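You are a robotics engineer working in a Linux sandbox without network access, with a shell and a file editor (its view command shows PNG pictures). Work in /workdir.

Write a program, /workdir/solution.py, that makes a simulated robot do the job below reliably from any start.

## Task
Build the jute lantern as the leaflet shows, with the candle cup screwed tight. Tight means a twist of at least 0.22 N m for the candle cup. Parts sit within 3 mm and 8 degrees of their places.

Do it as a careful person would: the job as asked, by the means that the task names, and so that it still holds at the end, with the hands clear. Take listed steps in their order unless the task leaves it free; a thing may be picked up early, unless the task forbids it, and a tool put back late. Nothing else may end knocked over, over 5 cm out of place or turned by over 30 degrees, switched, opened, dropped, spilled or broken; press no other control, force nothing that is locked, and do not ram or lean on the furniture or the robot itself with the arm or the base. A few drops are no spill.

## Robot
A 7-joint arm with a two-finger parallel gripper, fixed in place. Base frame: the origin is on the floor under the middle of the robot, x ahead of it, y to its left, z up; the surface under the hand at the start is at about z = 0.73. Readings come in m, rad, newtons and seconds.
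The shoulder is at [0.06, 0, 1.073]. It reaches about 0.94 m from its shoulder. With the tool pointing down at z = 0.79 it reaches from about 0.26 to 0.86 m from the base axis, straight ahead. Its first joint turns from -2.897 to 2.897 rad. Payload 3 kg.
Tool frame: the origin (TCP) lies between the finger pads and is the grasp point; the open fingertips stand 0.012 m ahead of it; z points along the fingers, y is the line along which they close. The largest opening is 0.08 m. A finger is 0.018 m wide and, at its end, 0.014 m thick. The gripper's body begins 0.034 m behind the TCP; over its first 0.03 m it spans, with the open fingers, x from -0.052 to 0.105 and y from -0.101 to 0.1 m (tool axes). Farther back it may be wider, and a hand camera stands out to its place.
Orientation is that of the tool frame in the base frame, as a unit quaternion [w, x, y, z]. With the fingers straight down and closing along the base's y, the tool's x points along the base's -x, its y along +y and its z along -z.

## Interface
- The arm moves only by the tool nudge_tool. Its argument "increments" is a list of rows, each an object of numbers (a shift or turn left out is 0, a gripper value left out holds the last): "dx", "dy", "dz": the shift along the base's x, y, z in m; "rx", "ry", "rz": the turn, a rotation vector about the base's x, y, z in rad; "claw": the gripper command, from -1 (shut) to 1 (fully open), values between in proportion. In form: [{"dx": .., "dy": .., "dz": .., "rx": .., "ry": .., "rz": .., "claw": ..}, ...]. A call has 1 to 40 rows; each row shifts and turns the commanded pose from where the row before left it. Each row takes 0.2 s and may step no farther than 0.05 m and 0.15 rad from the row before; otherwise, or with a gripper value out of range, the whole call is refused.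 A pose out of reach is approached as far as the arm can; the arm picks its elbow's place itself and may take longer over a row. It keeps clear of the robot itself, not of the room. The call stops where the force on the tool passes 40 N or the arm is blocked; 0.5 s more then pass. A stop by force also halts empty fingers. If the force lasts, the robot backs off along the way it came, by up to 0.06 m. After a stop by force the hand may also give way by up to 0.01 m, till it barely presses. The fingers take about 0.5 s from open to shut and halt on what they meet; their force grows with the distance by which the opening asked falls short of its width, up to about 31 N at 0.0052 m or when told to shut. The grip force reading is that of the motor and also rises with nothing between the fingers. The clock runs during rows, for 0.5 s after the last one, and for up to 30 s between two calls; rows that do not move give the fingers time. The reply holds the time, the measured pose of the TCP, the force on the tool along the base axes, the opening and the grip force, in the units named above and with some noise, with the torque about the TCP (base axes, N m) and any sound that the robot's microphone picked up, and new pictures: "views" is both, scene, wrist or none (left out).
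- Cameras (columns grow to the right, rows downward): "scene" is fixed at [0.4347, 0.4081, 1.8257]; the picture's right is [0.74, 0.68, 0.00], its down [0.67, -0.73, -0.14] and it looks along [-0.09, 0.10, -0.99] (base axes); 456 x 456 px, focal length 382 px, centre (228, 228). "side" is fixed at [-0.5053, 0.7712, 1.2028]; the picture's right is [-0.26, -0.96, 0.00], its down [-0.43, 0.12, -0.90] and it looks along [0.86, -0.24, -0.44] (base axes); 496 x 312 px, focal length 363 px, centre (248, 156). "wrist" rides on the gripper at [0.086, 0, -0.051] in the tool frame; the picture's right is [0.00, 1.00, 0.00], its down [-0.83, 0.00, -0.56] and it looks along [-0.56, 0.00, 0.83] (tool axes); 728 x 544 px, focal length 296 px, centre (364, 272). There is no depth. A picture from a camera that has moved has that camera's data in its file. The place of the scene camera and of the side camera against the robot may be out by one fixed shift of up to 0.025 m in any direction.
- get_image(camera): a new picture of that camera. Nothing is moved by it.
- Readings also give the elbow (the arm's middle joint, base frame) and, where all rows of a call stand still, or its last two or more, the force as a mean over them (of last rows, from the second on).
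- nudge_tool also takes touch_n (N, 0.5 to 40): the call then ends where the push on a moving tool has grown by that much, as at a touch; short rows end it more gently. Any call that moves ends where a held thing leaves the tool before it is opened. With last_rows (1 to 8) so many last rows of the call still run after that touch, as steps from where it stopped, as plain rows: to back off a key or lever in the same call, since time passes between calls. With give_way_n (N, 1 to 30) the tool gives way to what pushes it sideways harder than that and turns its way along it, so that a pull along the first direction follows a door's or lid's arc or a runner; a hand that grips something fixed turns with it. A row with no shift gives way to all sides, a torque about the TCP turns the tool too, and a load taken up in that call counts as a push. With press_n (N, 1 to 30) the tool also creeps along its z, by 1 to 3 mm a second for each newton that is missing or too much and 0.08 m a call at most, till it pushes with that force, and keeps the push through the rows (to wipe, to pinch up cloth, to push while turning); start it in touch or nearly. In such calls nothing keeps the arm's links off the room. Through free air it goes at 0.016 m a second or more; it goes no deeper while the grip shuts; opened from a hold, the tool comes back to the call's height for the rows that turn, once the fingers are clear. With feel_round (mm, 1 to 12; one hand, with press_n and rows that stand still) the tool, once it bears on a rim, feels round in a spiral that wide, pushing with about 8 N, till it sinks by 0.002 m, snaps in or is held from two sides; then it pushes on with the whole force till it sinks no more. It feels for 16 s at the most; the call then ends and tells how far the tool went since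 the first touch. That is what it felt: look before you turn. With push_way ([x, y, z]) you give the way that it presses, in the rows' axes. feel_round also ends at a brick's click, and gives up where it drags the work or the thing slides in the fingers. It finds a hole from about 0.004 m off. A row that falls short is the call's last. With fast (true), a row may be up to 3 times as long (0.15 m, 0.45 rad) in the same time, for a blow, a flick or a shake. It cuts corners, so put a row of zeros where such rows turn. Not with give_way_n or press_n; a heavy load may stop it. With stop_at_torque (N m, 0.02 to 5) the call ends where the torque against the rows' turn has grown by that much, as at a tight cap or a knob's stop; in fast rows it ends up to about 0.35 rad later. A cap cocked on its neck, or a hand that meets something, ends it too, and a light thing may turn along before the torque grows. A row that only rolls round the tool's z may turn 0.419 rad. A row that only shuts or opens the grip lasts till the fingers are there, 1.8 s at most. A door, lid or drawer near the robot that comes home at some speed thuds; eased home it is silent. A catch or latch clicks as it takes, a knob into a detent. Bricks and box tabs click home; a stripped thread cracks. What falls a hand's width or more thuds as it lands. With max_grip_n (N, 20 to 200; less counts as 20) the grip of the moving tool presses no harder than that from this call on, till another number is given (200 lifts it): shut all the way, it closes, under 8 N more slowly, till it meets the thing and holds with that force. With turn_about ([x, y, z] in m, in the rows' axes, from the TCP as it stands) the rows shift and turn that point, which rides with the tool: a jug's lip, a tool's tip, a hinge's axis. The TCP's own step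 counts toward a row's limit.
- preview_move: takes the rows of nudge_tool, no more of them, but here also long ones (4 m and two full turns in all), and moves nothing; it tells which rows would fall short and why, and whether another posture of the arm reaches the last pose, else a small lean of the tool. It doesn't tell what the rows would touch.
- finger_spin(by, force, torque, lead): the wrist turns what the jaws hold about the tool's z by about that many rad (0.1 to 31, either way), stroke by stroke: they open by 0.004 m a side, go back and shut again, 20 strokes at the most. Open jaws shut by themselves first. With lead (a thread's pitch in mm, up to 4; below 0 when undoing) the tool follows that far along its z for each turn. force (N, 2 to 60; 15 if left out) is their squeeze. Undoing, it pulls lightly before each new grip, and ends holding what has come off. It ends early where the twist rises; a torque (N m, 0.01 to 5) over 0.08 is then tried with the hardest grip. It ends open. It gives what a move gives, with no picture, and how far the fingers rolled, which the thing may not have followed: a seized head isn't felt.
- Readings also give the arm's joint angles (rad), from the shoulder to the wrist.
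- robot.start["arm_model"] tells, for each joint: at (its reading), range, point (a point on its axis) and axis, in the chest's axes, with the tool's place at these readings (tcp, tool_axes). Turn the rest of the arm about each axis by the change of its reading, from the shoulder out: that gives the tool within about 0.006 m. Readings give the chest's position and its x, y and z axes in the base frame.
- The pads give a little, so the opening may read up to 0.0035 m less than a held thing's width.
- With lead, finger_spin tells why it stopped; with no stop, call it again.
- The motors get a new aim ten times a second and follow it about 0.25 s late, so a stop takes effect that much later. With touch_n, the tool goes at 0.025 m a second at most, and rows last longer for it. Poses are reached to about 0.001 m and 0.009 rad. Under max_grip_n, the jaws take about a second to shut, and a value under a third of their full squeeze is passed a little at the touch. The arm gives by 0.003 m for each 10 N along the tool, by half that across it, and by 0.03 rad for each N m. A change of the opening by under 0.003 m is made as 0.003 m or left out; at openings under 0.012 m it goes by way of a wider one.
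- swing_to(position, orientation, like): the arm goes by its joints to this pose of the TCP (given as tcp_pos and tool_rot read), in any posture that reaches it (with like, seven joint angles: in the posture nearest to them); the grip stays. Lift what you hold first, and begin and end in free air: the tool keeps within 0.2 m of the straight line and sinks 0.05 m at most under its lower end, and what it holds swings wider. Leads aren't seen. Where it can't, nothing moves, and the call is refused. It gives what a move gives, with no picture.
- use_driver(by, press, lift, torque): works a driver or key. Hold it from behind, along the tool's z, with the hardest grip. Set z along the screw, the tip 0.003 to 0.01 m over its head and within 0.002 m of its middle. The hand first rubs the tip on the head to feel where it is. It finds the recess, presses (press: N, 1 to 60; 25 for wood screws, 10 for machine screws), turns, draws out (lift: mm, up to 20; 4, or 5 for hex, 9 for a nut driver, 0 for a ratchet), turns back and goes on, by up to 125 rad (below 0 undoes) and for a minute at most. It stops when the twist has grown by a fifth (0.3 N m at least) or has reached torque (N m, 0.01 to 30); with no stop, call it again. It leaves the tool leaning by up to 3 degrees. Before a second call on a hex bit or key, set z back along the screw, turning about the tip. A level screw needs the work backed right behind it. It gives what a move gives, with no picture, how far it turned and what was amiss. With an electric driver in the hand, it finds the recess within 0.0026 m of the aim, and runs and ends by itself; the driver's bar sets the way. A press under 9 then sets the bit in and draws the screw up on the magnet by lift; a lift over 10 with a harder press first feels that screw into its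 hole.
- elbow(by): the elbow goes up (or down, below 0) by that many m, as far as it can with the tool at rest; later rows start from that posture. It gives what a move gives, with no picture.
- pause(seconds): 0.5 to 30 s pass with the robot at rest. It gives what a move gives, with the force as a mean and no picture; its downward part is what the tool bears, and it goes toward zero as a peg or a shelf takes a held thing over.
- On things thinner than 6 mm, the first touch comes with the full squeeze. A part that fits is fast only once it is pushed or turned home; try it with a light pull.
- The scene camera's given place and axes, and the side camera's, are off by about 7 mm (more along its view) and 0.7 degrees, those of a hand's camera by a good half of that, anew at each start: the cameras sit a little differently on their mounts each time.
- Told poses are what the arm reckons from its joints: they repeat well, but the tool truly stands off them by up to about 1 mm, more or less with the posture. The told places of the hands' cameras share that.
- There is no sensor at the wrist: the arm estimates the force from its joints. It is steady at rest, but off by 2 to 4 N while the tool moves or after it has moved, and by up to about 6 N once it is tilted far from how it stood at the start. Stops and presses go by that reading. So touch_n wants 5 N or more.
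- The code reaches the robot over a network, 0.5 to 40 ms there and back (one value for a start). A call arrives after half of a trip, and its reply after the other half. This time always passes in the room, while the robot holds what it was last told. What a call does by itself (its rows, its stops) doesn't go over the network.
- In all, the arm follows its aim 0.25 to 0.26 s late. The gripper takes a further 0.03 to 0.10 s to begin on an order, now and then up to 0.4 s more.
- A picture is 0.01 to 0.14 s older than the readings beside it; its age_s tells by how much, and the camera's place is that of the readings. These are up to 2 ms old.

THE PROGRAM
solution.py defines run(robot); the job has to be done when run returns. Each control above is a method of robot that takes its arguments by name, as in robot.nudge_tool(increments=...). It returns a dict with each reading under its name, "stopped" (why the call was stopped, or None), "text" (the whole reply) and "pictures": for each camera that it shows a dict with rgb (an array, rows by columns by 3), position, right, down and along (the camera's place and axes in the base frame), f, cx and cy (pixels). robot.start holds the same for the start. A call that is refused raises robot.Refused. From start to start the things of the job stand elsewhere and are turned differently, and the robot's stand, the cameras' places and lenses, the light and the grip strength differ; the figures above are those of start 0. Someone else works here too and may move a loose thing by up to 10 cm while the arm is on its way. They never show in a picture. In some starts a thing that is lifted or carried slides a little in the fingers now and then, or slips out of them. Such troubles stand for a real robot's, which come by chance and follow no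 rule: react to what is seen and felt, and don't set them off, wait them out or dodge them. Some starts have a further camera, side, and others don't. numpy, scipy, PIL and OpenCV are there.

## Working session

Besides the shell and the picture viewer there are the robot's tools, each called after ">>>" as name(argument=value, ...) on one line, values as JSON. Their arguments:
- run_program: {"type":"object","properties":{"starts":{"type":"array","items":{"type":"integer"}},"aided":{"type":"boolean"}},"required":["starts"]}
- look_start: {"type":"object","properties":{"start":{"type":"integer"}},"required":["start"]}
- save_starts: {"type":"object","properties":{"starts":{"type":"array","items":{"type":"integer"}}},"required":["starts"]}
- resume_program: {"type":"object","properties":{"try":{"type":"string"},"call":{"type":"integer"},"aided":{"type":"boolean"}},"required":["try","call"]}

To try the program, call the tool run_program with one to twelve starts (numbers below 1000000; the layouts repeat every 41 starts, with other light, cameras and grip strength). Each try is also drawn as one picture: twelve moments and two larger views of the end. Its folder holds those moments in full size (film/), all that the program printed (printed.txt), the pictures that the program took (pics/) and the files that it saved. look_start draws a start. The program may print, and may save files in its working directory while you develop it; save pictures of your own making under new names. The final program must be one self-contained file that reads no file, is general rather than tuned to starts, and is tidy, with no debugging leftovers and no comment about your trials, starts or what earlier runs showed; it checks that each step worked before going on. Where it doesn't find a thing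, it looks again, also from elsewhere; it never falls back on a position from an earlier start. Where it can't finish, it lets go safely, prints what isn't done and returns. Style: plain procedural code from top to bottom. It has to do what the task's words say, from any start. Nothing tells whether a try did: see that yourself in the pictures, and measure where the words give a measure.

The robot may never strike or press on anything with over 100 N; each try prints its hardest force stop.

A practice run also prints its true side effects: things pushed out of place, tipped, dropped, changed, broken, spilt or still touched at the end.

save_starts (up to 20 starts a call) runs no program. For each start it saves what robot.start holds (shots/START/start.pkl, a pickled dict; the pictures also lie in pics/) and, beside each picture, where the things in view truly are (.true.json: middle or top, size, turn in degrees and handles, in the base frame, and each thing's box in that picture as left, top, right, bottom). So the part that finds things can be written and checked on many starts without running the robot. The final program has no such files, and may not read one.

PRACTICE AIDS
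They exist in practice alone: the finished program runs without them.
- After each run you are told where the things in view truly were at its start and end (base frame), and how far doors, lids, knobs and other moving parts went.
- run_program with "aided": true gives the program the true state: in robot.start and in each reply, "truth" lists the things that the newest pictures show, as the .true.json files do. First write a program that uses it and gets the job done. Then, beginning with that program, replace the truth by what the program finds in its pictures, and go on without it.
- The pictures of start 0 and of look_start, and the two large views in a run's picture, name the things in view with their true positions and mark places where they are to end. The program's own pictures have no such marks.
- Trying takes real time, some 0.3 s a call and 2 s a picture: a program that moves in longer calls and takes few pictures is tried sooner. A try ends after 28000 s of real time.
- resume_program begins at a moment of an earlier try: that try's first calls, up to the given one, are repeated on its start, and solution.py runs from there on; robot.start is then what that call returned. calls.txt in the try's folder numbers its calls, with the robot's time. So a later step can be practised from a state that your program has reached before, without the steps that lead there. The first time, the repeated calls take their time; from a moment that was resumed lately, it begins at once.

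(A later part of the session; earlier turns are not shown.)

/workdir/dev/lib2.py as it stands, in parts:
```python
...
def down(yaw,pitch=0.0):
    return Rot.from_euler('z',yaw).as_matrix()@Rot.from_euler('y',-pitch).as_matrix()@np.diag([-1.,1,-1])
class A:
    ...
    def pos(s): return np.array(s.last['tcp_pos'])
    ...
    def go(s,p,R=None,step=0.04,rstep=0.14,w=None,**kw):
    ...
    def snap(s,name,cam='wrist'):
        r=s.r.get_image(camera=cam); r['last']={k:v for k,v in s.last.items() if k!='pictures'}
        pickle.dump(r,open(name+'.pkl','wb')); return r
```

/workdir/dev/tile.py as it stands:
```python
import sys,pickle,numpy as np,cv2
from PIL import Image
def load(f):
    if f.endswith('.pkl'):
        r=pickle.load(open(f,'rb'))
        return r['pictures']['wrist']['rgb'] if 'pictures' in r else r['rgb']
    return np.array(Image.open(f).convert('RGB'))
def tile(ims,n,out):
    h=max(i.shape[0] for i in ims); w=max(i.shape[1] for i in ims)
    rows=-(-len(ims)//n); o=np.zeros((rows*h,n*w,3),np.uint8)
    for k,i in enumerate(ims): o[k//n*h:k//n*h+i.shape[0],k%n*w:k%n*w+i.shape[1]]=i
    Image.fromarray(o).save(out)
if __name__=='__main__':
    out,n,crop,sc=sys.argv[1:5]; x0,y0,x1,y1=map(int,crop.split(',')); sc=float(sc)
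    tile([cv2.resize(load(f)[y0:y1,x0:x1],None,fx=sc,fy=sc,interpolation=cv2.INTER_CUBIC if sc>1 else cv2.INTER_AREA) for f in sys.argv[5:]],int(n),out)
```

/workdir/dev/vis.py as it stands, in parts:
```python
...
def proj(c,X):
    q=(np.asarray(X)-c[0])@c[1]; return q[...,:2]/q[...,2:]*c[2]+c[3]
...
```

>>> run_program(starts=[0])

```text
start 0: the program crashed; ended at 148 s after 97 calls; force stops 0; side effects: none; picture: runs/015_start0/film.png
truly, at the start (base frame, m): wound drum middle [0.239, 0.776, 0.749], turned 48.0 degrees; walnut disc middle [-0.041, 0.732, 0.743], turned -51.0 degrees; wound drum middle [0.028, 0.759, 0.749], turned 159.0 degrees; walnut disc middle [0.059, 0.654, 0.743], turned -139.0 degrees; wound drum middle [0.181, 0.723, 0.748], turned 85.0 degrees; walnut disc middle [0.122, 0.611, 0.743], turned -121.0 degrees; wound drum middle [0.211, 0.649, 0.747], turned -84.0 degrees; slotted lantern floor middle [0.441, 0.324, 0.748], turned 122.0 degrees; battery candle middle [0.66, 0.203, 0.764], turned 144.0 degrees; wound shade panel middle [0.548, 0.4, 0.783], turned -45.0 degrees; wound shade panel middle [0.583, 0.435, 0.783], turned -45.0 degrees; wound shade panel middle [0.647, 0.301, 0.783], turned -45.0 degrees; wound shade panel middle [0.682, 0.336, 0.783], turned -45.0 degrees; lantern roof middle [0.55, 0.111, 0.755], turned -45.0 degrees; candle cup middle [0.507, 0.237, 0.75], turned -12.0 degrees; shade board middle [0.537, 0.29, 0.739], turned -45.0 degrees
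truly, at the end (base frame, m): wound drum middle [0.239, 0.776, 0.749], turned 48.0 degrees; walnut disc middle [-0.041, 0.732, 0.743], turned -51.0 degrees; wound drum middle [0.028, 0.76, 0.749], turned 156.0 degrees; walnut disc middle [0.059, 0.654, 0.743], turned -139.0 degrees; wound drum middle [0.181, 0.723, 0.748], turned 84.0 degrees; walnut disc middle [0.122, 0.611, 0.743], turned -121.0 degrees; wound drum middle [0.211, 0.649, 0.747], turned -84.0 degrees; slotted lantern floor middle [0.441, 0.324, 0.748], turned 122.0 degrees; battery candle middle [0.66, 0.203, 0.764], turned 144.0 degrees; wound shade panel middle [0.548, 0.4, 0.783], turned -45.0 degrees; wound shade panel middle [0.583, 0.435, 0.783], turned -45.0 degrees; wound shade panel middle [0.647, 0.301, 0.783], turned -45.0 degrees; wound shade panel middle [0.682, 0.336, 0.783], turned -45.0 degrees; lantern roof middle [0.53, 0.13, 0.756], turned -45.0 degrees; candle cup middle [0.507, 0.237, 0.75], turned -11.0 degrees; drum board middle [0.117, 0.717, 0.737], turned -47.0 degrees
s 20.4 [-0.2691, 0.6894, 1.1001] [-0.     0.002  0.001] [-1.5, 3.7, -3.4] [0.45, 0.0, 0.07] 0.0186 30.8  []
STOP 38.1 [0.5315, 0.1294, 0.7702] [0.    0.004 0.003] [1.7, 1.8, 2.5] [-0.18, 0.08, 0.01] 0.0186 30.4 stopped in row 2: the force on the tool changed by as much as was aske []
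set 38.1 [0.5315, 0.1294, 0.7702] [0.    0.004 0.003] [1.7, 1.8, 2.5] [-0.18, 0.08, 0.01] 0.0186 30.4 stopped in row 2: the force on the tool changed by as much as was aske []
STOP 45.2 [0.5067, 0.2367, 0.7641] [-0.003  0.004 -0.004] [1.7, 0.2, -0.5] [-0.01, 0.13, -0.04] 0.0597 0.0 stopped in row 1: the force on the tool changed by as much as was aske []
s 59.4 [-0.2694, 0.6893, 1.1001] [-0.007 -0.001  0.001] [-0.1, 4.2, -2.7] [0.32, -0.17, 0.14] 0.0433 30.9  []
STOP 75.3 [0.5065, 0.2368, 0.7642] [-0.     0.002 -0.002] [-4.2, 0.8, 11.3] [-0.52, -0.21, -0.16] 0.0433 31.6 stopped in row 1: the force on the tool changed by as much as was aske []
0.058 0.001 0.0559 3.3
0.058 0.002 0.0521 16.6
0.058 0.003 0.0547 0.4
0.058 0.004 0.0513 21.9
0.058 0.006 0.0536 9.9
0.058 0.05 0.0505 29.1
max20 0.0521 17.1
0.052 0.001 0.0498 3.8
0.052 0.002 0.0502 3.3
0.052 0.003 0.0483 1.8
0.052 0.004 0.046 24.1
0.052 0.006 0.0475 10.7
0.052 0.05 0.0456 29.7
max20 0.0464 17.0
0.046 0.001 0.0448 1.4
0.046 0.002 0.0437 0.3
0.046 0.003 0.0399 19.7
0.046 0.004 0.0429 5.1
0.046 0.006 0.0418 9.2
Traceback (most recent call last):
  File "solution.py", line 48, in run
    a.grip(d+.008); a.grip(d-k,4); print(d,k,a.last['grip_width'],a.last['finger_force'])
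                    ~~~~~~^^^^^^^
  File "solution.py", line 28, in grip
    s.last=s.r.nudge_tool(increments=[{'claw':w/.04-1}]*n,**kw); return s.last
           ~~~~~~~~~~~~~~^^^^^^^^^^^^^^^^^^^^^^^^^^^^^^^^^^^^^^
Refused: -1.1 is not a number from -1 to 1
```

```bash
cd /workdir/runs/015_start0; python3 - <<'E'
import sys,pickle,cv2; sys.path.insert(0,'../../dev')
from tile import *; from vis import *
ims=[]
for n in ('roof0','roof1','roof2','cup0','cup1','cup2'):
    r=pickle.load(open(n+'.pkl','rb')); p=r['pictures']['side']; u=proj(cam(p),r['last']['tcp_pos']); print(u,r['last']['tcp_pos'])
    h=125 if n[0]=='r' else 62; sc=250/h
    M=np.array([[sc,0,-(u[0]-h)*sc],[0,sc,-(u[1]+10-h)*sc]]); ims.append(cv2.warpAffine(p['rgb'],M,(500,500),flags=cv2.INTER_CUBIC))
tile([(255*(i/255.)**.6).astype(np.uint8) for i in ims],3,'../../v/b.png')
E
```

```text
[269.9664 130.2356] [-0.2691, 0.6894, 1.1001]
[268.6356 130.2091] [-0.2681, 0.6901, 1.0998]
[271.8419  47.6582] [-0.2685, 0.6896, 1.1596]
[270.2229 130.3711] [-0.2694, 0.6893, 1.1001]
[270.0652 131.5475] [-0.2697, 0.6895, 1.0993]
[272.592   48.6007] [-0.2698, 0.6895, 1.1592]
```

View /workdir/v/b.png

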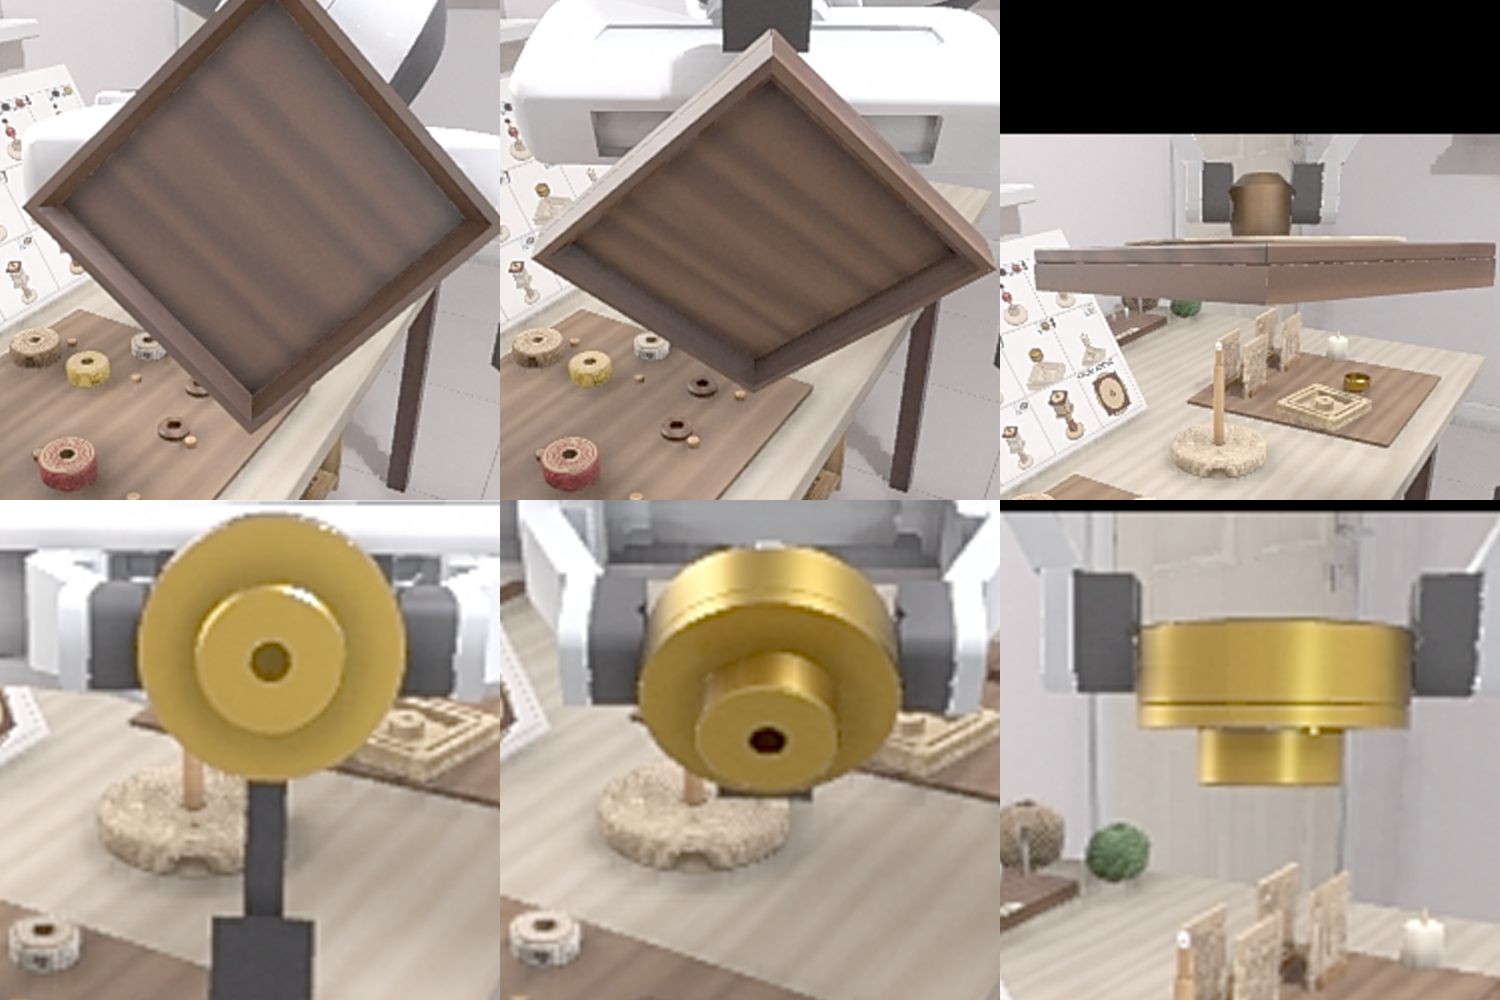

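```bash
cd /workdir; ls; ls dev runs shots; cat dev/lib2.py; cat dev/vis.py; cat dev/tile.py dev/zoom.py
```

```text
dev
pics
runs
shots
solution.py
start0
v
dev:
lib.py
lib2.py
tile.py
vis.py
zoom.py

runs:
002_start0
003_start0
004_start0
005_start0
006_start0
007_start0
008_start0
009_start0
010_start0
011_start0
012_start0
013_start0
014_start0
015_start0

shots:
0
1
10
11
12
13
14
15
16
17
18
19
2
3
4
5
6
7
8
9
import numpy as np, pickle
from scipy.spatial.transform import Rotation as Rot
np.set_printoptions(suppress=True,linewidth=200,precision=4)
def rot_of(q): return Rot.from_quat([q[1],q[2],q[3],q[0]]).as_matrix()
def down(yaw,pitch=0.0):
    return Rot.from_euler('z',yaw).as_matrix()@Rot.from_euler('y',-pitch).as_matrix()@np.diag([-1.,1,-1])
class A:
    def __init__(s,robot):
        s.r=robot; s.last=robot.start; s.sync()
    def sync(s): s.cp=s.pos(); s.cR=s.R()
    def pos(s): return np.array(s.last['tcp_pos'])
    def R(s): return rot_of(s.last['tool_rot'])
    def show(s,t):
        l=s.last; print(t,l['t'],l['tcp_pos'],np.round(Rot.from_matrix(s.R()@s.cR.T).as_rotvec(),3),l['force'],l['ft_torque'],l['grip_width'],l['finger_force'],(l['stopped'] or '')[:70],[(k,v) for k,v in l.items() if not k.startswith('stopped') and k not in ('stopped', 'text', 't', 'tcp_pos', 'tool_rot', 'force', 'ft_torque', 'grip_width', 'finger_force', 'joint angles', 'elbow', "joints allow a turn about the tool's z of", 'chest position', 'chest axes','pictures','truth','arm_model')])
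    def go(s,p,R=None,step=0.04,rstep=0.14,w=None,**kw):
        R=s.cR if R is None else R
        d=np.array(p)-s.cp; v=Rot.from_matrix(R@s.cR.T).as_rotvec()
        n=int(max(1,np.ceil(np.linalg.norm(d)/step),np.ceil(np.linalg.norm(v)/rstep)))
        row=dict(zip(('dx','dy','dz','rx','ry','rz'),map(float,np.r_[d,v]/n)))
        if w is not None: row['claw']=w/.04-1
        s.cp=np.array(p,float); s.cR=R
        while n>0:
            s.last=s.r.nudge_tool(increments=[row]*min(n,40),**kw); n-=40
            if s.last['stopped']: s.show('STOP'); s.cp=s.pos(); break
        return s.last
    def z(s,z,**kw): return s.go([s.cp[0],s.cp[1],z],**kw)
    def grip(s,w,n=1,**kw):
        s.last=s.r.nudge_tool(increments=[{'claw':w/.04-1}]*n,**kw); return s.last
    def snap(s,name,cam='wrist'):
        r=s.r.get_image(camera=cam); r['last']={k:v for k,v in s.last.items() if k!='pictures'}
        pickle.dump(r,open(name+'.pkl','wb')); return r
import numpy as np, cv2, pickle
from scipy.spatial.transform import Rotation as Rot
from scipy.optimize import least_squares
from PIL import Image
np.set_printoptions(suppress=True,linewidth=200,precision=4)
def loadpic(f,cam='wrist'):
    r=pickle.load(open(f,'rb')); return r['pictures'][cam]
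def cam(p,m=None):
    A=np.array([p['right'],p['down'],p['along']]).T
    u,_,vt=np.linalg.svd(A); A=u@vt; P=np.array(p['position'],float)
    if m is not None:
        P=P+A@m[:3]; A=A@Rot.from_rotvec(m[3:6]).as_matrix()
    return P,A,p['f'],np.array([p['cx']-.5,p['cy']-.5])
def proj(c,X):
    q=(np.asarray(X)-c[0])@c[1]; return q[...,:2]/q[...,2:]*c[2]+c[3]
def ray(c,uv):
    uv=np.asarray(uv,float); d=np.concatenate([(uv-c[3])/c[2],np.ones(uv.shape[:-1]+(1,))],-1); return d@c[1].T
def onplane(c,uv,z):
    d=ray(c,uv); return c[0]+d*((z-c[0][2])/d[...,2:])
def rectify(p,c,centre,half,res,yaw=0,R=None):
    g=np.arange(-half,half+res/2,res); X,Y=np.meshgrid(g,-g)
    R=Rot.from_euler('z',yaw).as_matrix() if R is None else R
    uv=proj(c,np.array(centre)+X[...,None]*R[:,0]+Y[...,None]*R[:,1]).astype(np.float32)
    return cv2.remap(p['rgb'],uv[...,0],uv[...,1],cv2.INTER_CUBIC)
def ruled(img,half,res,step=0.01):
    o=img.copy()
    for v in np.arange(-np.floor(half/step),np.floor(half/step)+.5)*step:
        X=int(round((v+half)/res)); cv2.line(o,(X,0),(X,7),(0,255,255)); cv2.putText(o,'%g'%round(v*1000,1),(X-8,18),0,.33,(0,255,255))
        cv2.line(o,(0,X),(7,X),(0,255,255)); cv2.putText(o,'%g'%round(-v*1000,1),(9,X+3),0,.33,(0,255,255))
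    return o
import sys,pickle,numpy as np,cv2
from PIL import Image
def load(f):
    if f.endswith('.pkl'):
        r=pickle.load(open(f,'rb'))
        return r['pictures']['wrist']['rgb'] if 'pictures' in r else r['rgb']
    return np.array(Image.open(f).convert('RGB'))
def tile(ims,n,out):
    h=max(i.shape[0] for i in ims); w=max(i.shape[1] for i in ims)
    rows=-(-len(ims)//n); o=np.zeros((rows*h,n*w,3),np.uint8)
    for k,i in enumerate(ims): o[k//n*h:k//n*h+i.shape[0],k%n*w:k%n*w+i.shape[1]]=i
    Image.fromarray(o).save(out)
if __name__=='__main__':
    out,n,crop,sc=sys.argv[1:5]; x0,y0,x1,y1=map(int,crop.split(',')); sc=float(sc)
    tile([cv2.resize(load(f)[y0:y1,x0:x1],None,fx=sc,fy=sc,interpolation=cv2.INTER_CUBIC if sc>1 else cv2.INTER_AREA) for f in sys.argv[5:]],int(n),out)
import sys,numpy as np,cv2
sys.path.insert(0,'dev')
from tile import load,tile
def zoom(img,cx,cy,h,sc,step=10):
    M=np.array([[sc,0,-(cx-h)*sc+(sc-1)/2],[0,sc,-(cy-h)*sc+(sc-1)/2]],float)
    o=cv2.warpAffine(img,M,(int(2*h*sc),int(2*h*sc)),flags=cv2.INTER_CUBIC)
    for x in range(int(np.ceil((cx-h)/step))*step,cx+h,step):
        X=int((x-cx+h)*sc+(sc-1)/2); cv2.line(o,(X,0),(X,6),(0,255,255),1); cv2.putText(o,str(x),(X-10,16),0,.33,(0,255,255))
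    for y in range(int(np.ceil((cy-h)/step))*step,cy+h,step):
        Y=int((y-cy+h)*sc+(sc-1)/2); cv2.line(o,(0,Y),(6,Y),(0,255,255),1); cv2.putText(o,str(y),(8,Y+3),0,.33,(0,255,255))
    return o
if __name__=='__main__':
    out,n=sys.argv[1:3]; ims=[]
    for a in sys.argv[3:]:
        f,x,y,h=a.split(','); h=int(h); ims.append(zoom(load(f),int(x),int(y),h,240/h,10 if h<70 else 20))
    tile(ims,int(n),out)
```

View /workdir/start0/pics/000_scene.png

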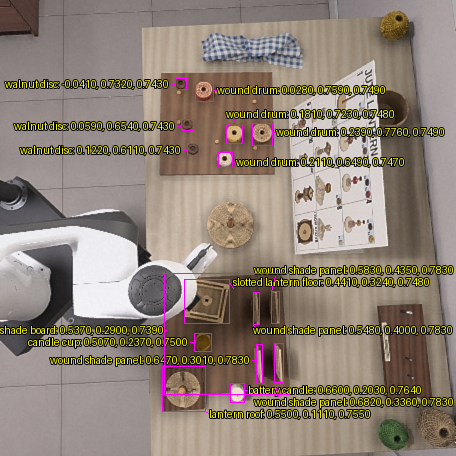

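View /workdir/start0/pics/000_wrist.png

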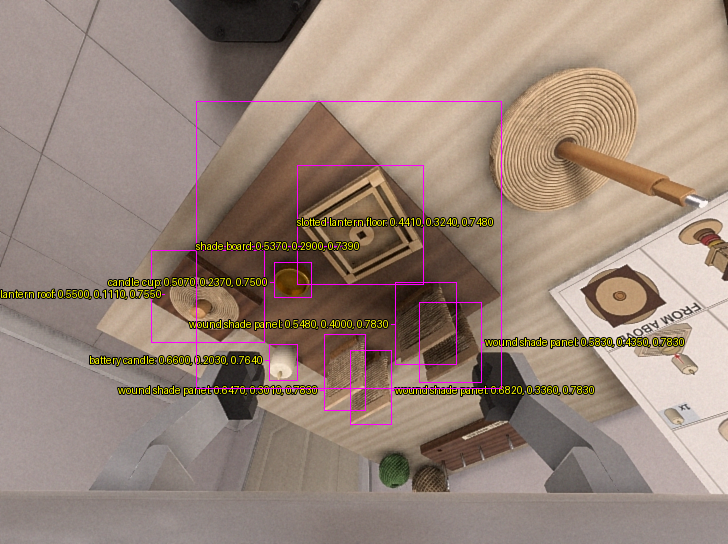

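```bash
cd /workdir; ls shots/1 shots/1/pics; python dev/tile.py v/a.png 4 0,0,456,456 1 $(for i in 0 1 2 3 4 5 6 7 8 9 10 11; do echo shots/$i/pics/000_scene.png; done); python dev/tile.py v/b.png 3 0,0,728,500 0.8 $(for i in 1 2 3 4 5 6 7 8 9; do echo shots/$i/pics/000_wrist.png; done); python - <<E
import json
print(open('shots/1/pics/000_scene.true.json').read()[:2500])
E
```

```text
shots/1:
pics
start.pkl

shots/1/pics:
000_scene.json
000_scene.png
000_scene.true.json
000_side.json
000_side.png
000_side.true.json
000_wrist.json
000_wrist.png
000_wrist.true.json
{"time_s": 0.0, "things": [{"name": "wound drum", "centre": [0.477, -0.231, 0.749], "size": [0.058, 0.058, 0.022], "yaw": -126.0, "tilt": 0, "foot_top_z": [0.738, 0.76], "box": [190, 309, 214, 326]}, {"name": "walnut disc", "centre": [0.475, 0.016, 0.743], "size": [0.032, 0.032, 0.01], "yaw": 58.0, "tilt": 0, "foot_top_z": [0.738, 0.748], "box": [303, 329, 318, 344]}, {"name": "wound drum", "centre": [0.569, 0.065, 0.749], "size": [0.052, 0.052, 0.022], "yaw": -155.0, "tilt": 0, "foot_top_z": [0.738, 0.76], "box": [311, 372, 336, 397]}, {"name": "walnut disc", "centre": [0.481, -0.115, 0.743], "size": [0.032, 0.032, 0.01], "yaw": 91.0, "tilt": 0, "foot_top_z": [0.738, 0.748], "box": [247, 324, 260, 333]}, {"name": "wound drum", "centre": [0.668, -0.109, 0.748], "size": [0.046, 0.046, 0.02], "yaw": 89.0, "tilt": 0, "foot_top_z": [0.738, 0.758], "box": [227, 399, 248, 422]}, {"name": "walnut disc", "centre": [0.425, -0.07, 0.743], "size": [0.032, 0.032, 0.01], "yaw": 60.0, "tilt": 0, "foot_top_z": [0.738, 0.748]}, {"name": "wound drum", "centre": [0.504, -0.047, 0.747], "size": [0.04, 0.04, 0.018], "yaw": -61.0, "tilt": 0, "foot_top_z": [0.738, 0.756], "box": [271, 334, 290, 352]}, {"name": "slotted lantern floor",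 "centre": [0.105, -0.387, 0.748], "size": [0.104, 0.104, 0.02], "yaw": -54.0, "tilt": 0, "foot_top_z": [0.738, 0.758], "box": [144, 110, 203, 169]}, {"name": "battery candle", "centre": [0.184, -0.473, 0.764], "size": [0.036, 0.036, 0.053], "yaw": 21.0, "tilt": 0, "foot_top_z": [0.738, 0.791], "box": [119, 154, 137, 172]}, {"name": "wound shade panel", "centre": [0.215, -0.499, 0.783], "size": [0.076, 0.007, 0.09], "yaw": -133.0, "tilt": 0, "foot_top_z": [0.738, 0.828], "box": [98, 152, 125, 189]}, {"name": "wound shade panel", "centre": [0.252, -0.533, 0.783], "size": [0.076, 0.007, 0.09], "yaw": -133.0, "tilt": 0, "foot_top_z": [0.738, 0.828], "box": [79, 165, 107, 201]}, {"name": "wound shade panel", "centre": [0.12, -0.602, 0.783], "size": [0.076, 0.007, 0.09], "yaw": -133.0, "tilt": 0, "foot_top_z": [0.738, 0.828], "box": [64, 101, 92, 140]}, {"name": "wound shade panel", "centre": [0.157, -0.636, 0.783], "size": [0.076, 0.007, 0.09], "yaw": -133.0, "tilt": 0, "foot_top_z": [0.738, 0.828], "box": [44, 113, 74, 152]}, {"name": "lantern roof", "centre": [-0.055, -0.514, 0.756], "size": [0.108, 0.108, 0.036], "yaw": 147.0, "tilt": 0, "foot_top_z": [0.738, 0.774], "box": [104, 30, 170, 95]}, {"name": "candle cup", "centre": [0.028, -0.599, 0.75],
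```

View /workdir/v/a.png

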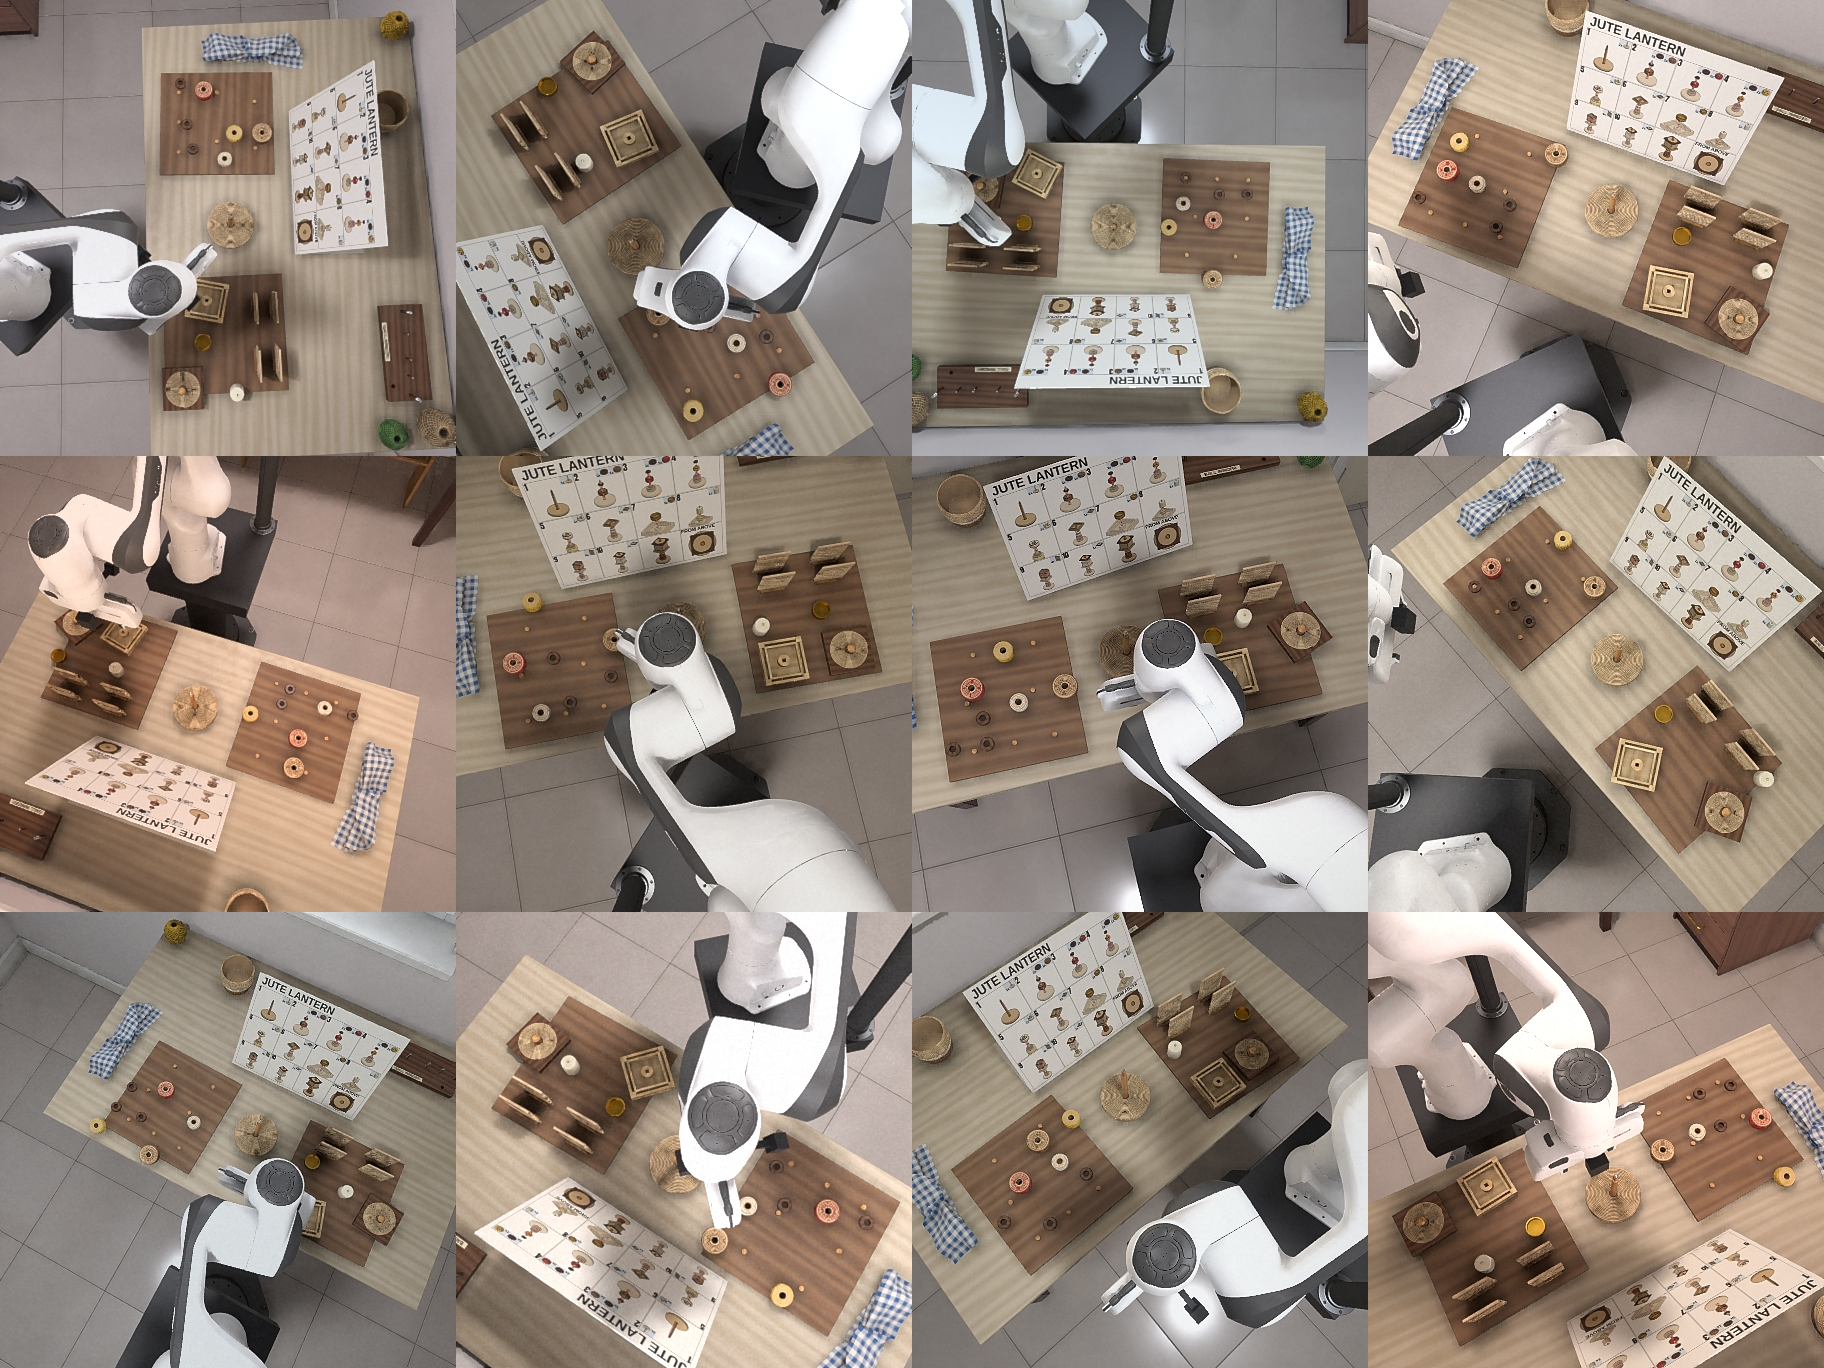

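View /workdir/v/b.png

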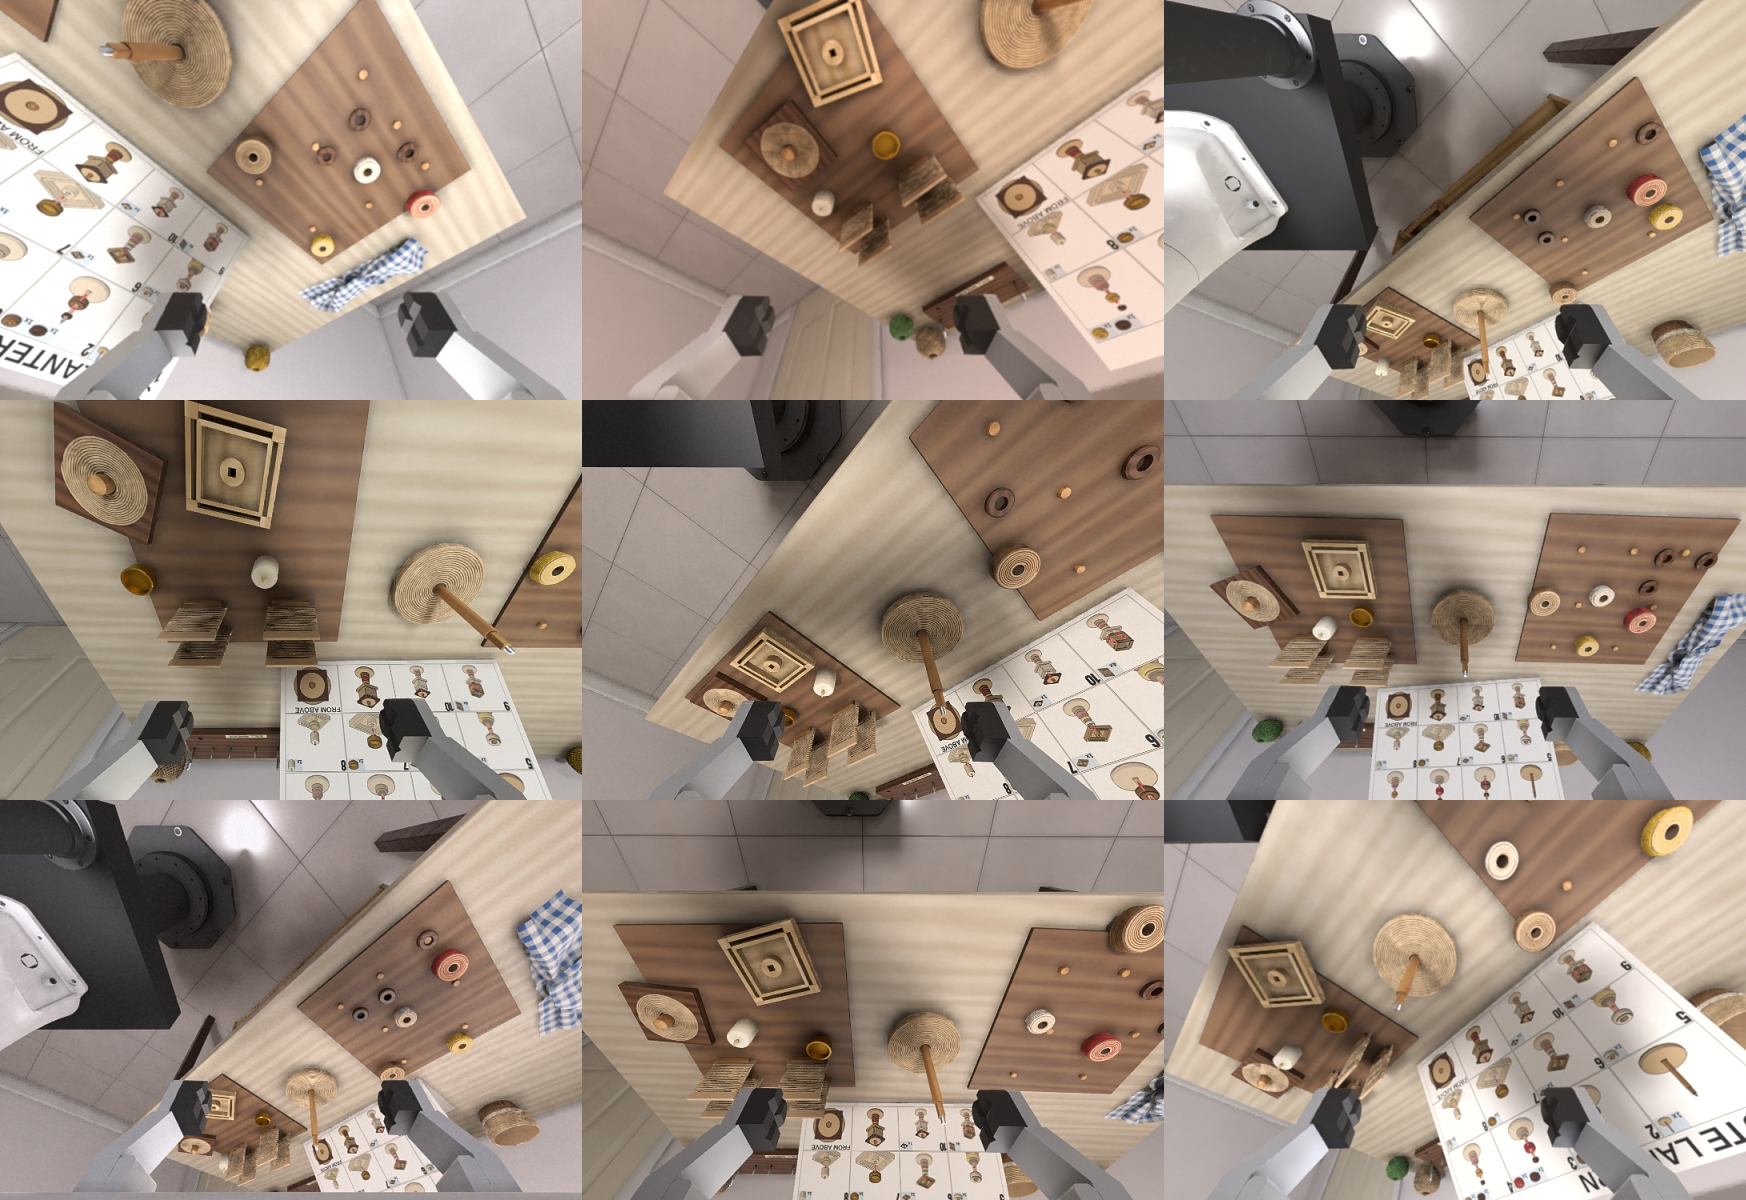

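```bash
cd /workdir; ls runs/013_start0 | head -30; ls runs/013_start0/pics | head; cat runs/013_start0/pics/$(ls runs/013_start0/pics | grep json | tail -1); cat dev/lib2.py > solution.py; cat >> solution.py <<'E'
def run(robot):
    a=A(robot); F=np.array([0.3495,0.5207]); yaw=0.8
    R=down(yaw); a.go([0.378,0.329,1.0],R); 
    res=[]
    def probe(x,y):
        p=F-(R@np.array([x,y,0]))[:2]
        a.go([p[0],p[1],0.93]); a.z(0.872)
        r=robot.nudge_tool(increments=[{'dz':-0.003}]*18,touch_n=6); a.last=r
        z=r['tcp_pos'][2]; a.cp=np.array([p[0],p[1],z]) 
        print('P %.3f %.3f  h=%.4f %s'%(x,y,0.896-z,'hit' if r['stopped'] else '-'),r['force'])
        a.cp=a.pos(); a.z(0.93)
    for y in (0,0.03,0.06,0.085,0.1,-0.03,-0.06,-0.085):
        for x in (-0.056,-0.046,-0.036,-0.026,0.026,0.036,0.046,0.06,0.08,0.1):
            if abs(y)>0.05 and x>0.05: continue
            probe(x,y)
    for x,y in((0,0),(0,.085),(0,.095),(0,.105),(0,-.095),(0,-.105),(.08,.015),(.08,-.015),(.11,0),(.07,0),(.09,0)): probe(x,y)
    a.go([0.3,0.45,1.0],down(0.8)); a.snap('s1','side'); a.go([0.3,0.45,1.0],down(2.3)); a.snap('s2','side')
E
```

```text
calls.txt
cup.pkl
film
film.png
k0.pkl
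k1.pkl
k2.pkl
k3.pkl
k4.pkl
pics
printed.txt
q00.pkl
q01.pkl
q02.pkl
q03.pkl
q04.pkl
q10.pkl
q11.pkl
q12.pkl
q13.pkl
q14.pkl
q20.pkl
q21.pkl
q22.pkl
q23.pkl
q24.pkl
q30.pkl
q31.pkl
q32.pkl
q33.pkl
178_wrist.json
178_wrist.png
180_wrist.json
180_wrist.png
183_wrist.json
183_wrist.png
186_wrist.json
186_wrist.png
189_wrist.json
189_wrist.png
{"position": [-0.5053, 0.7712, 1.2028], "right": [-0.2635, -0.9646, 0.0], "down": [-0.4284, 0.117, -0.896], "along": [0.8643, -0.2361, -0.4441], "f": 362.7, "cx": 248.0, "cy": 156.0, "age_s": 0.048}
```

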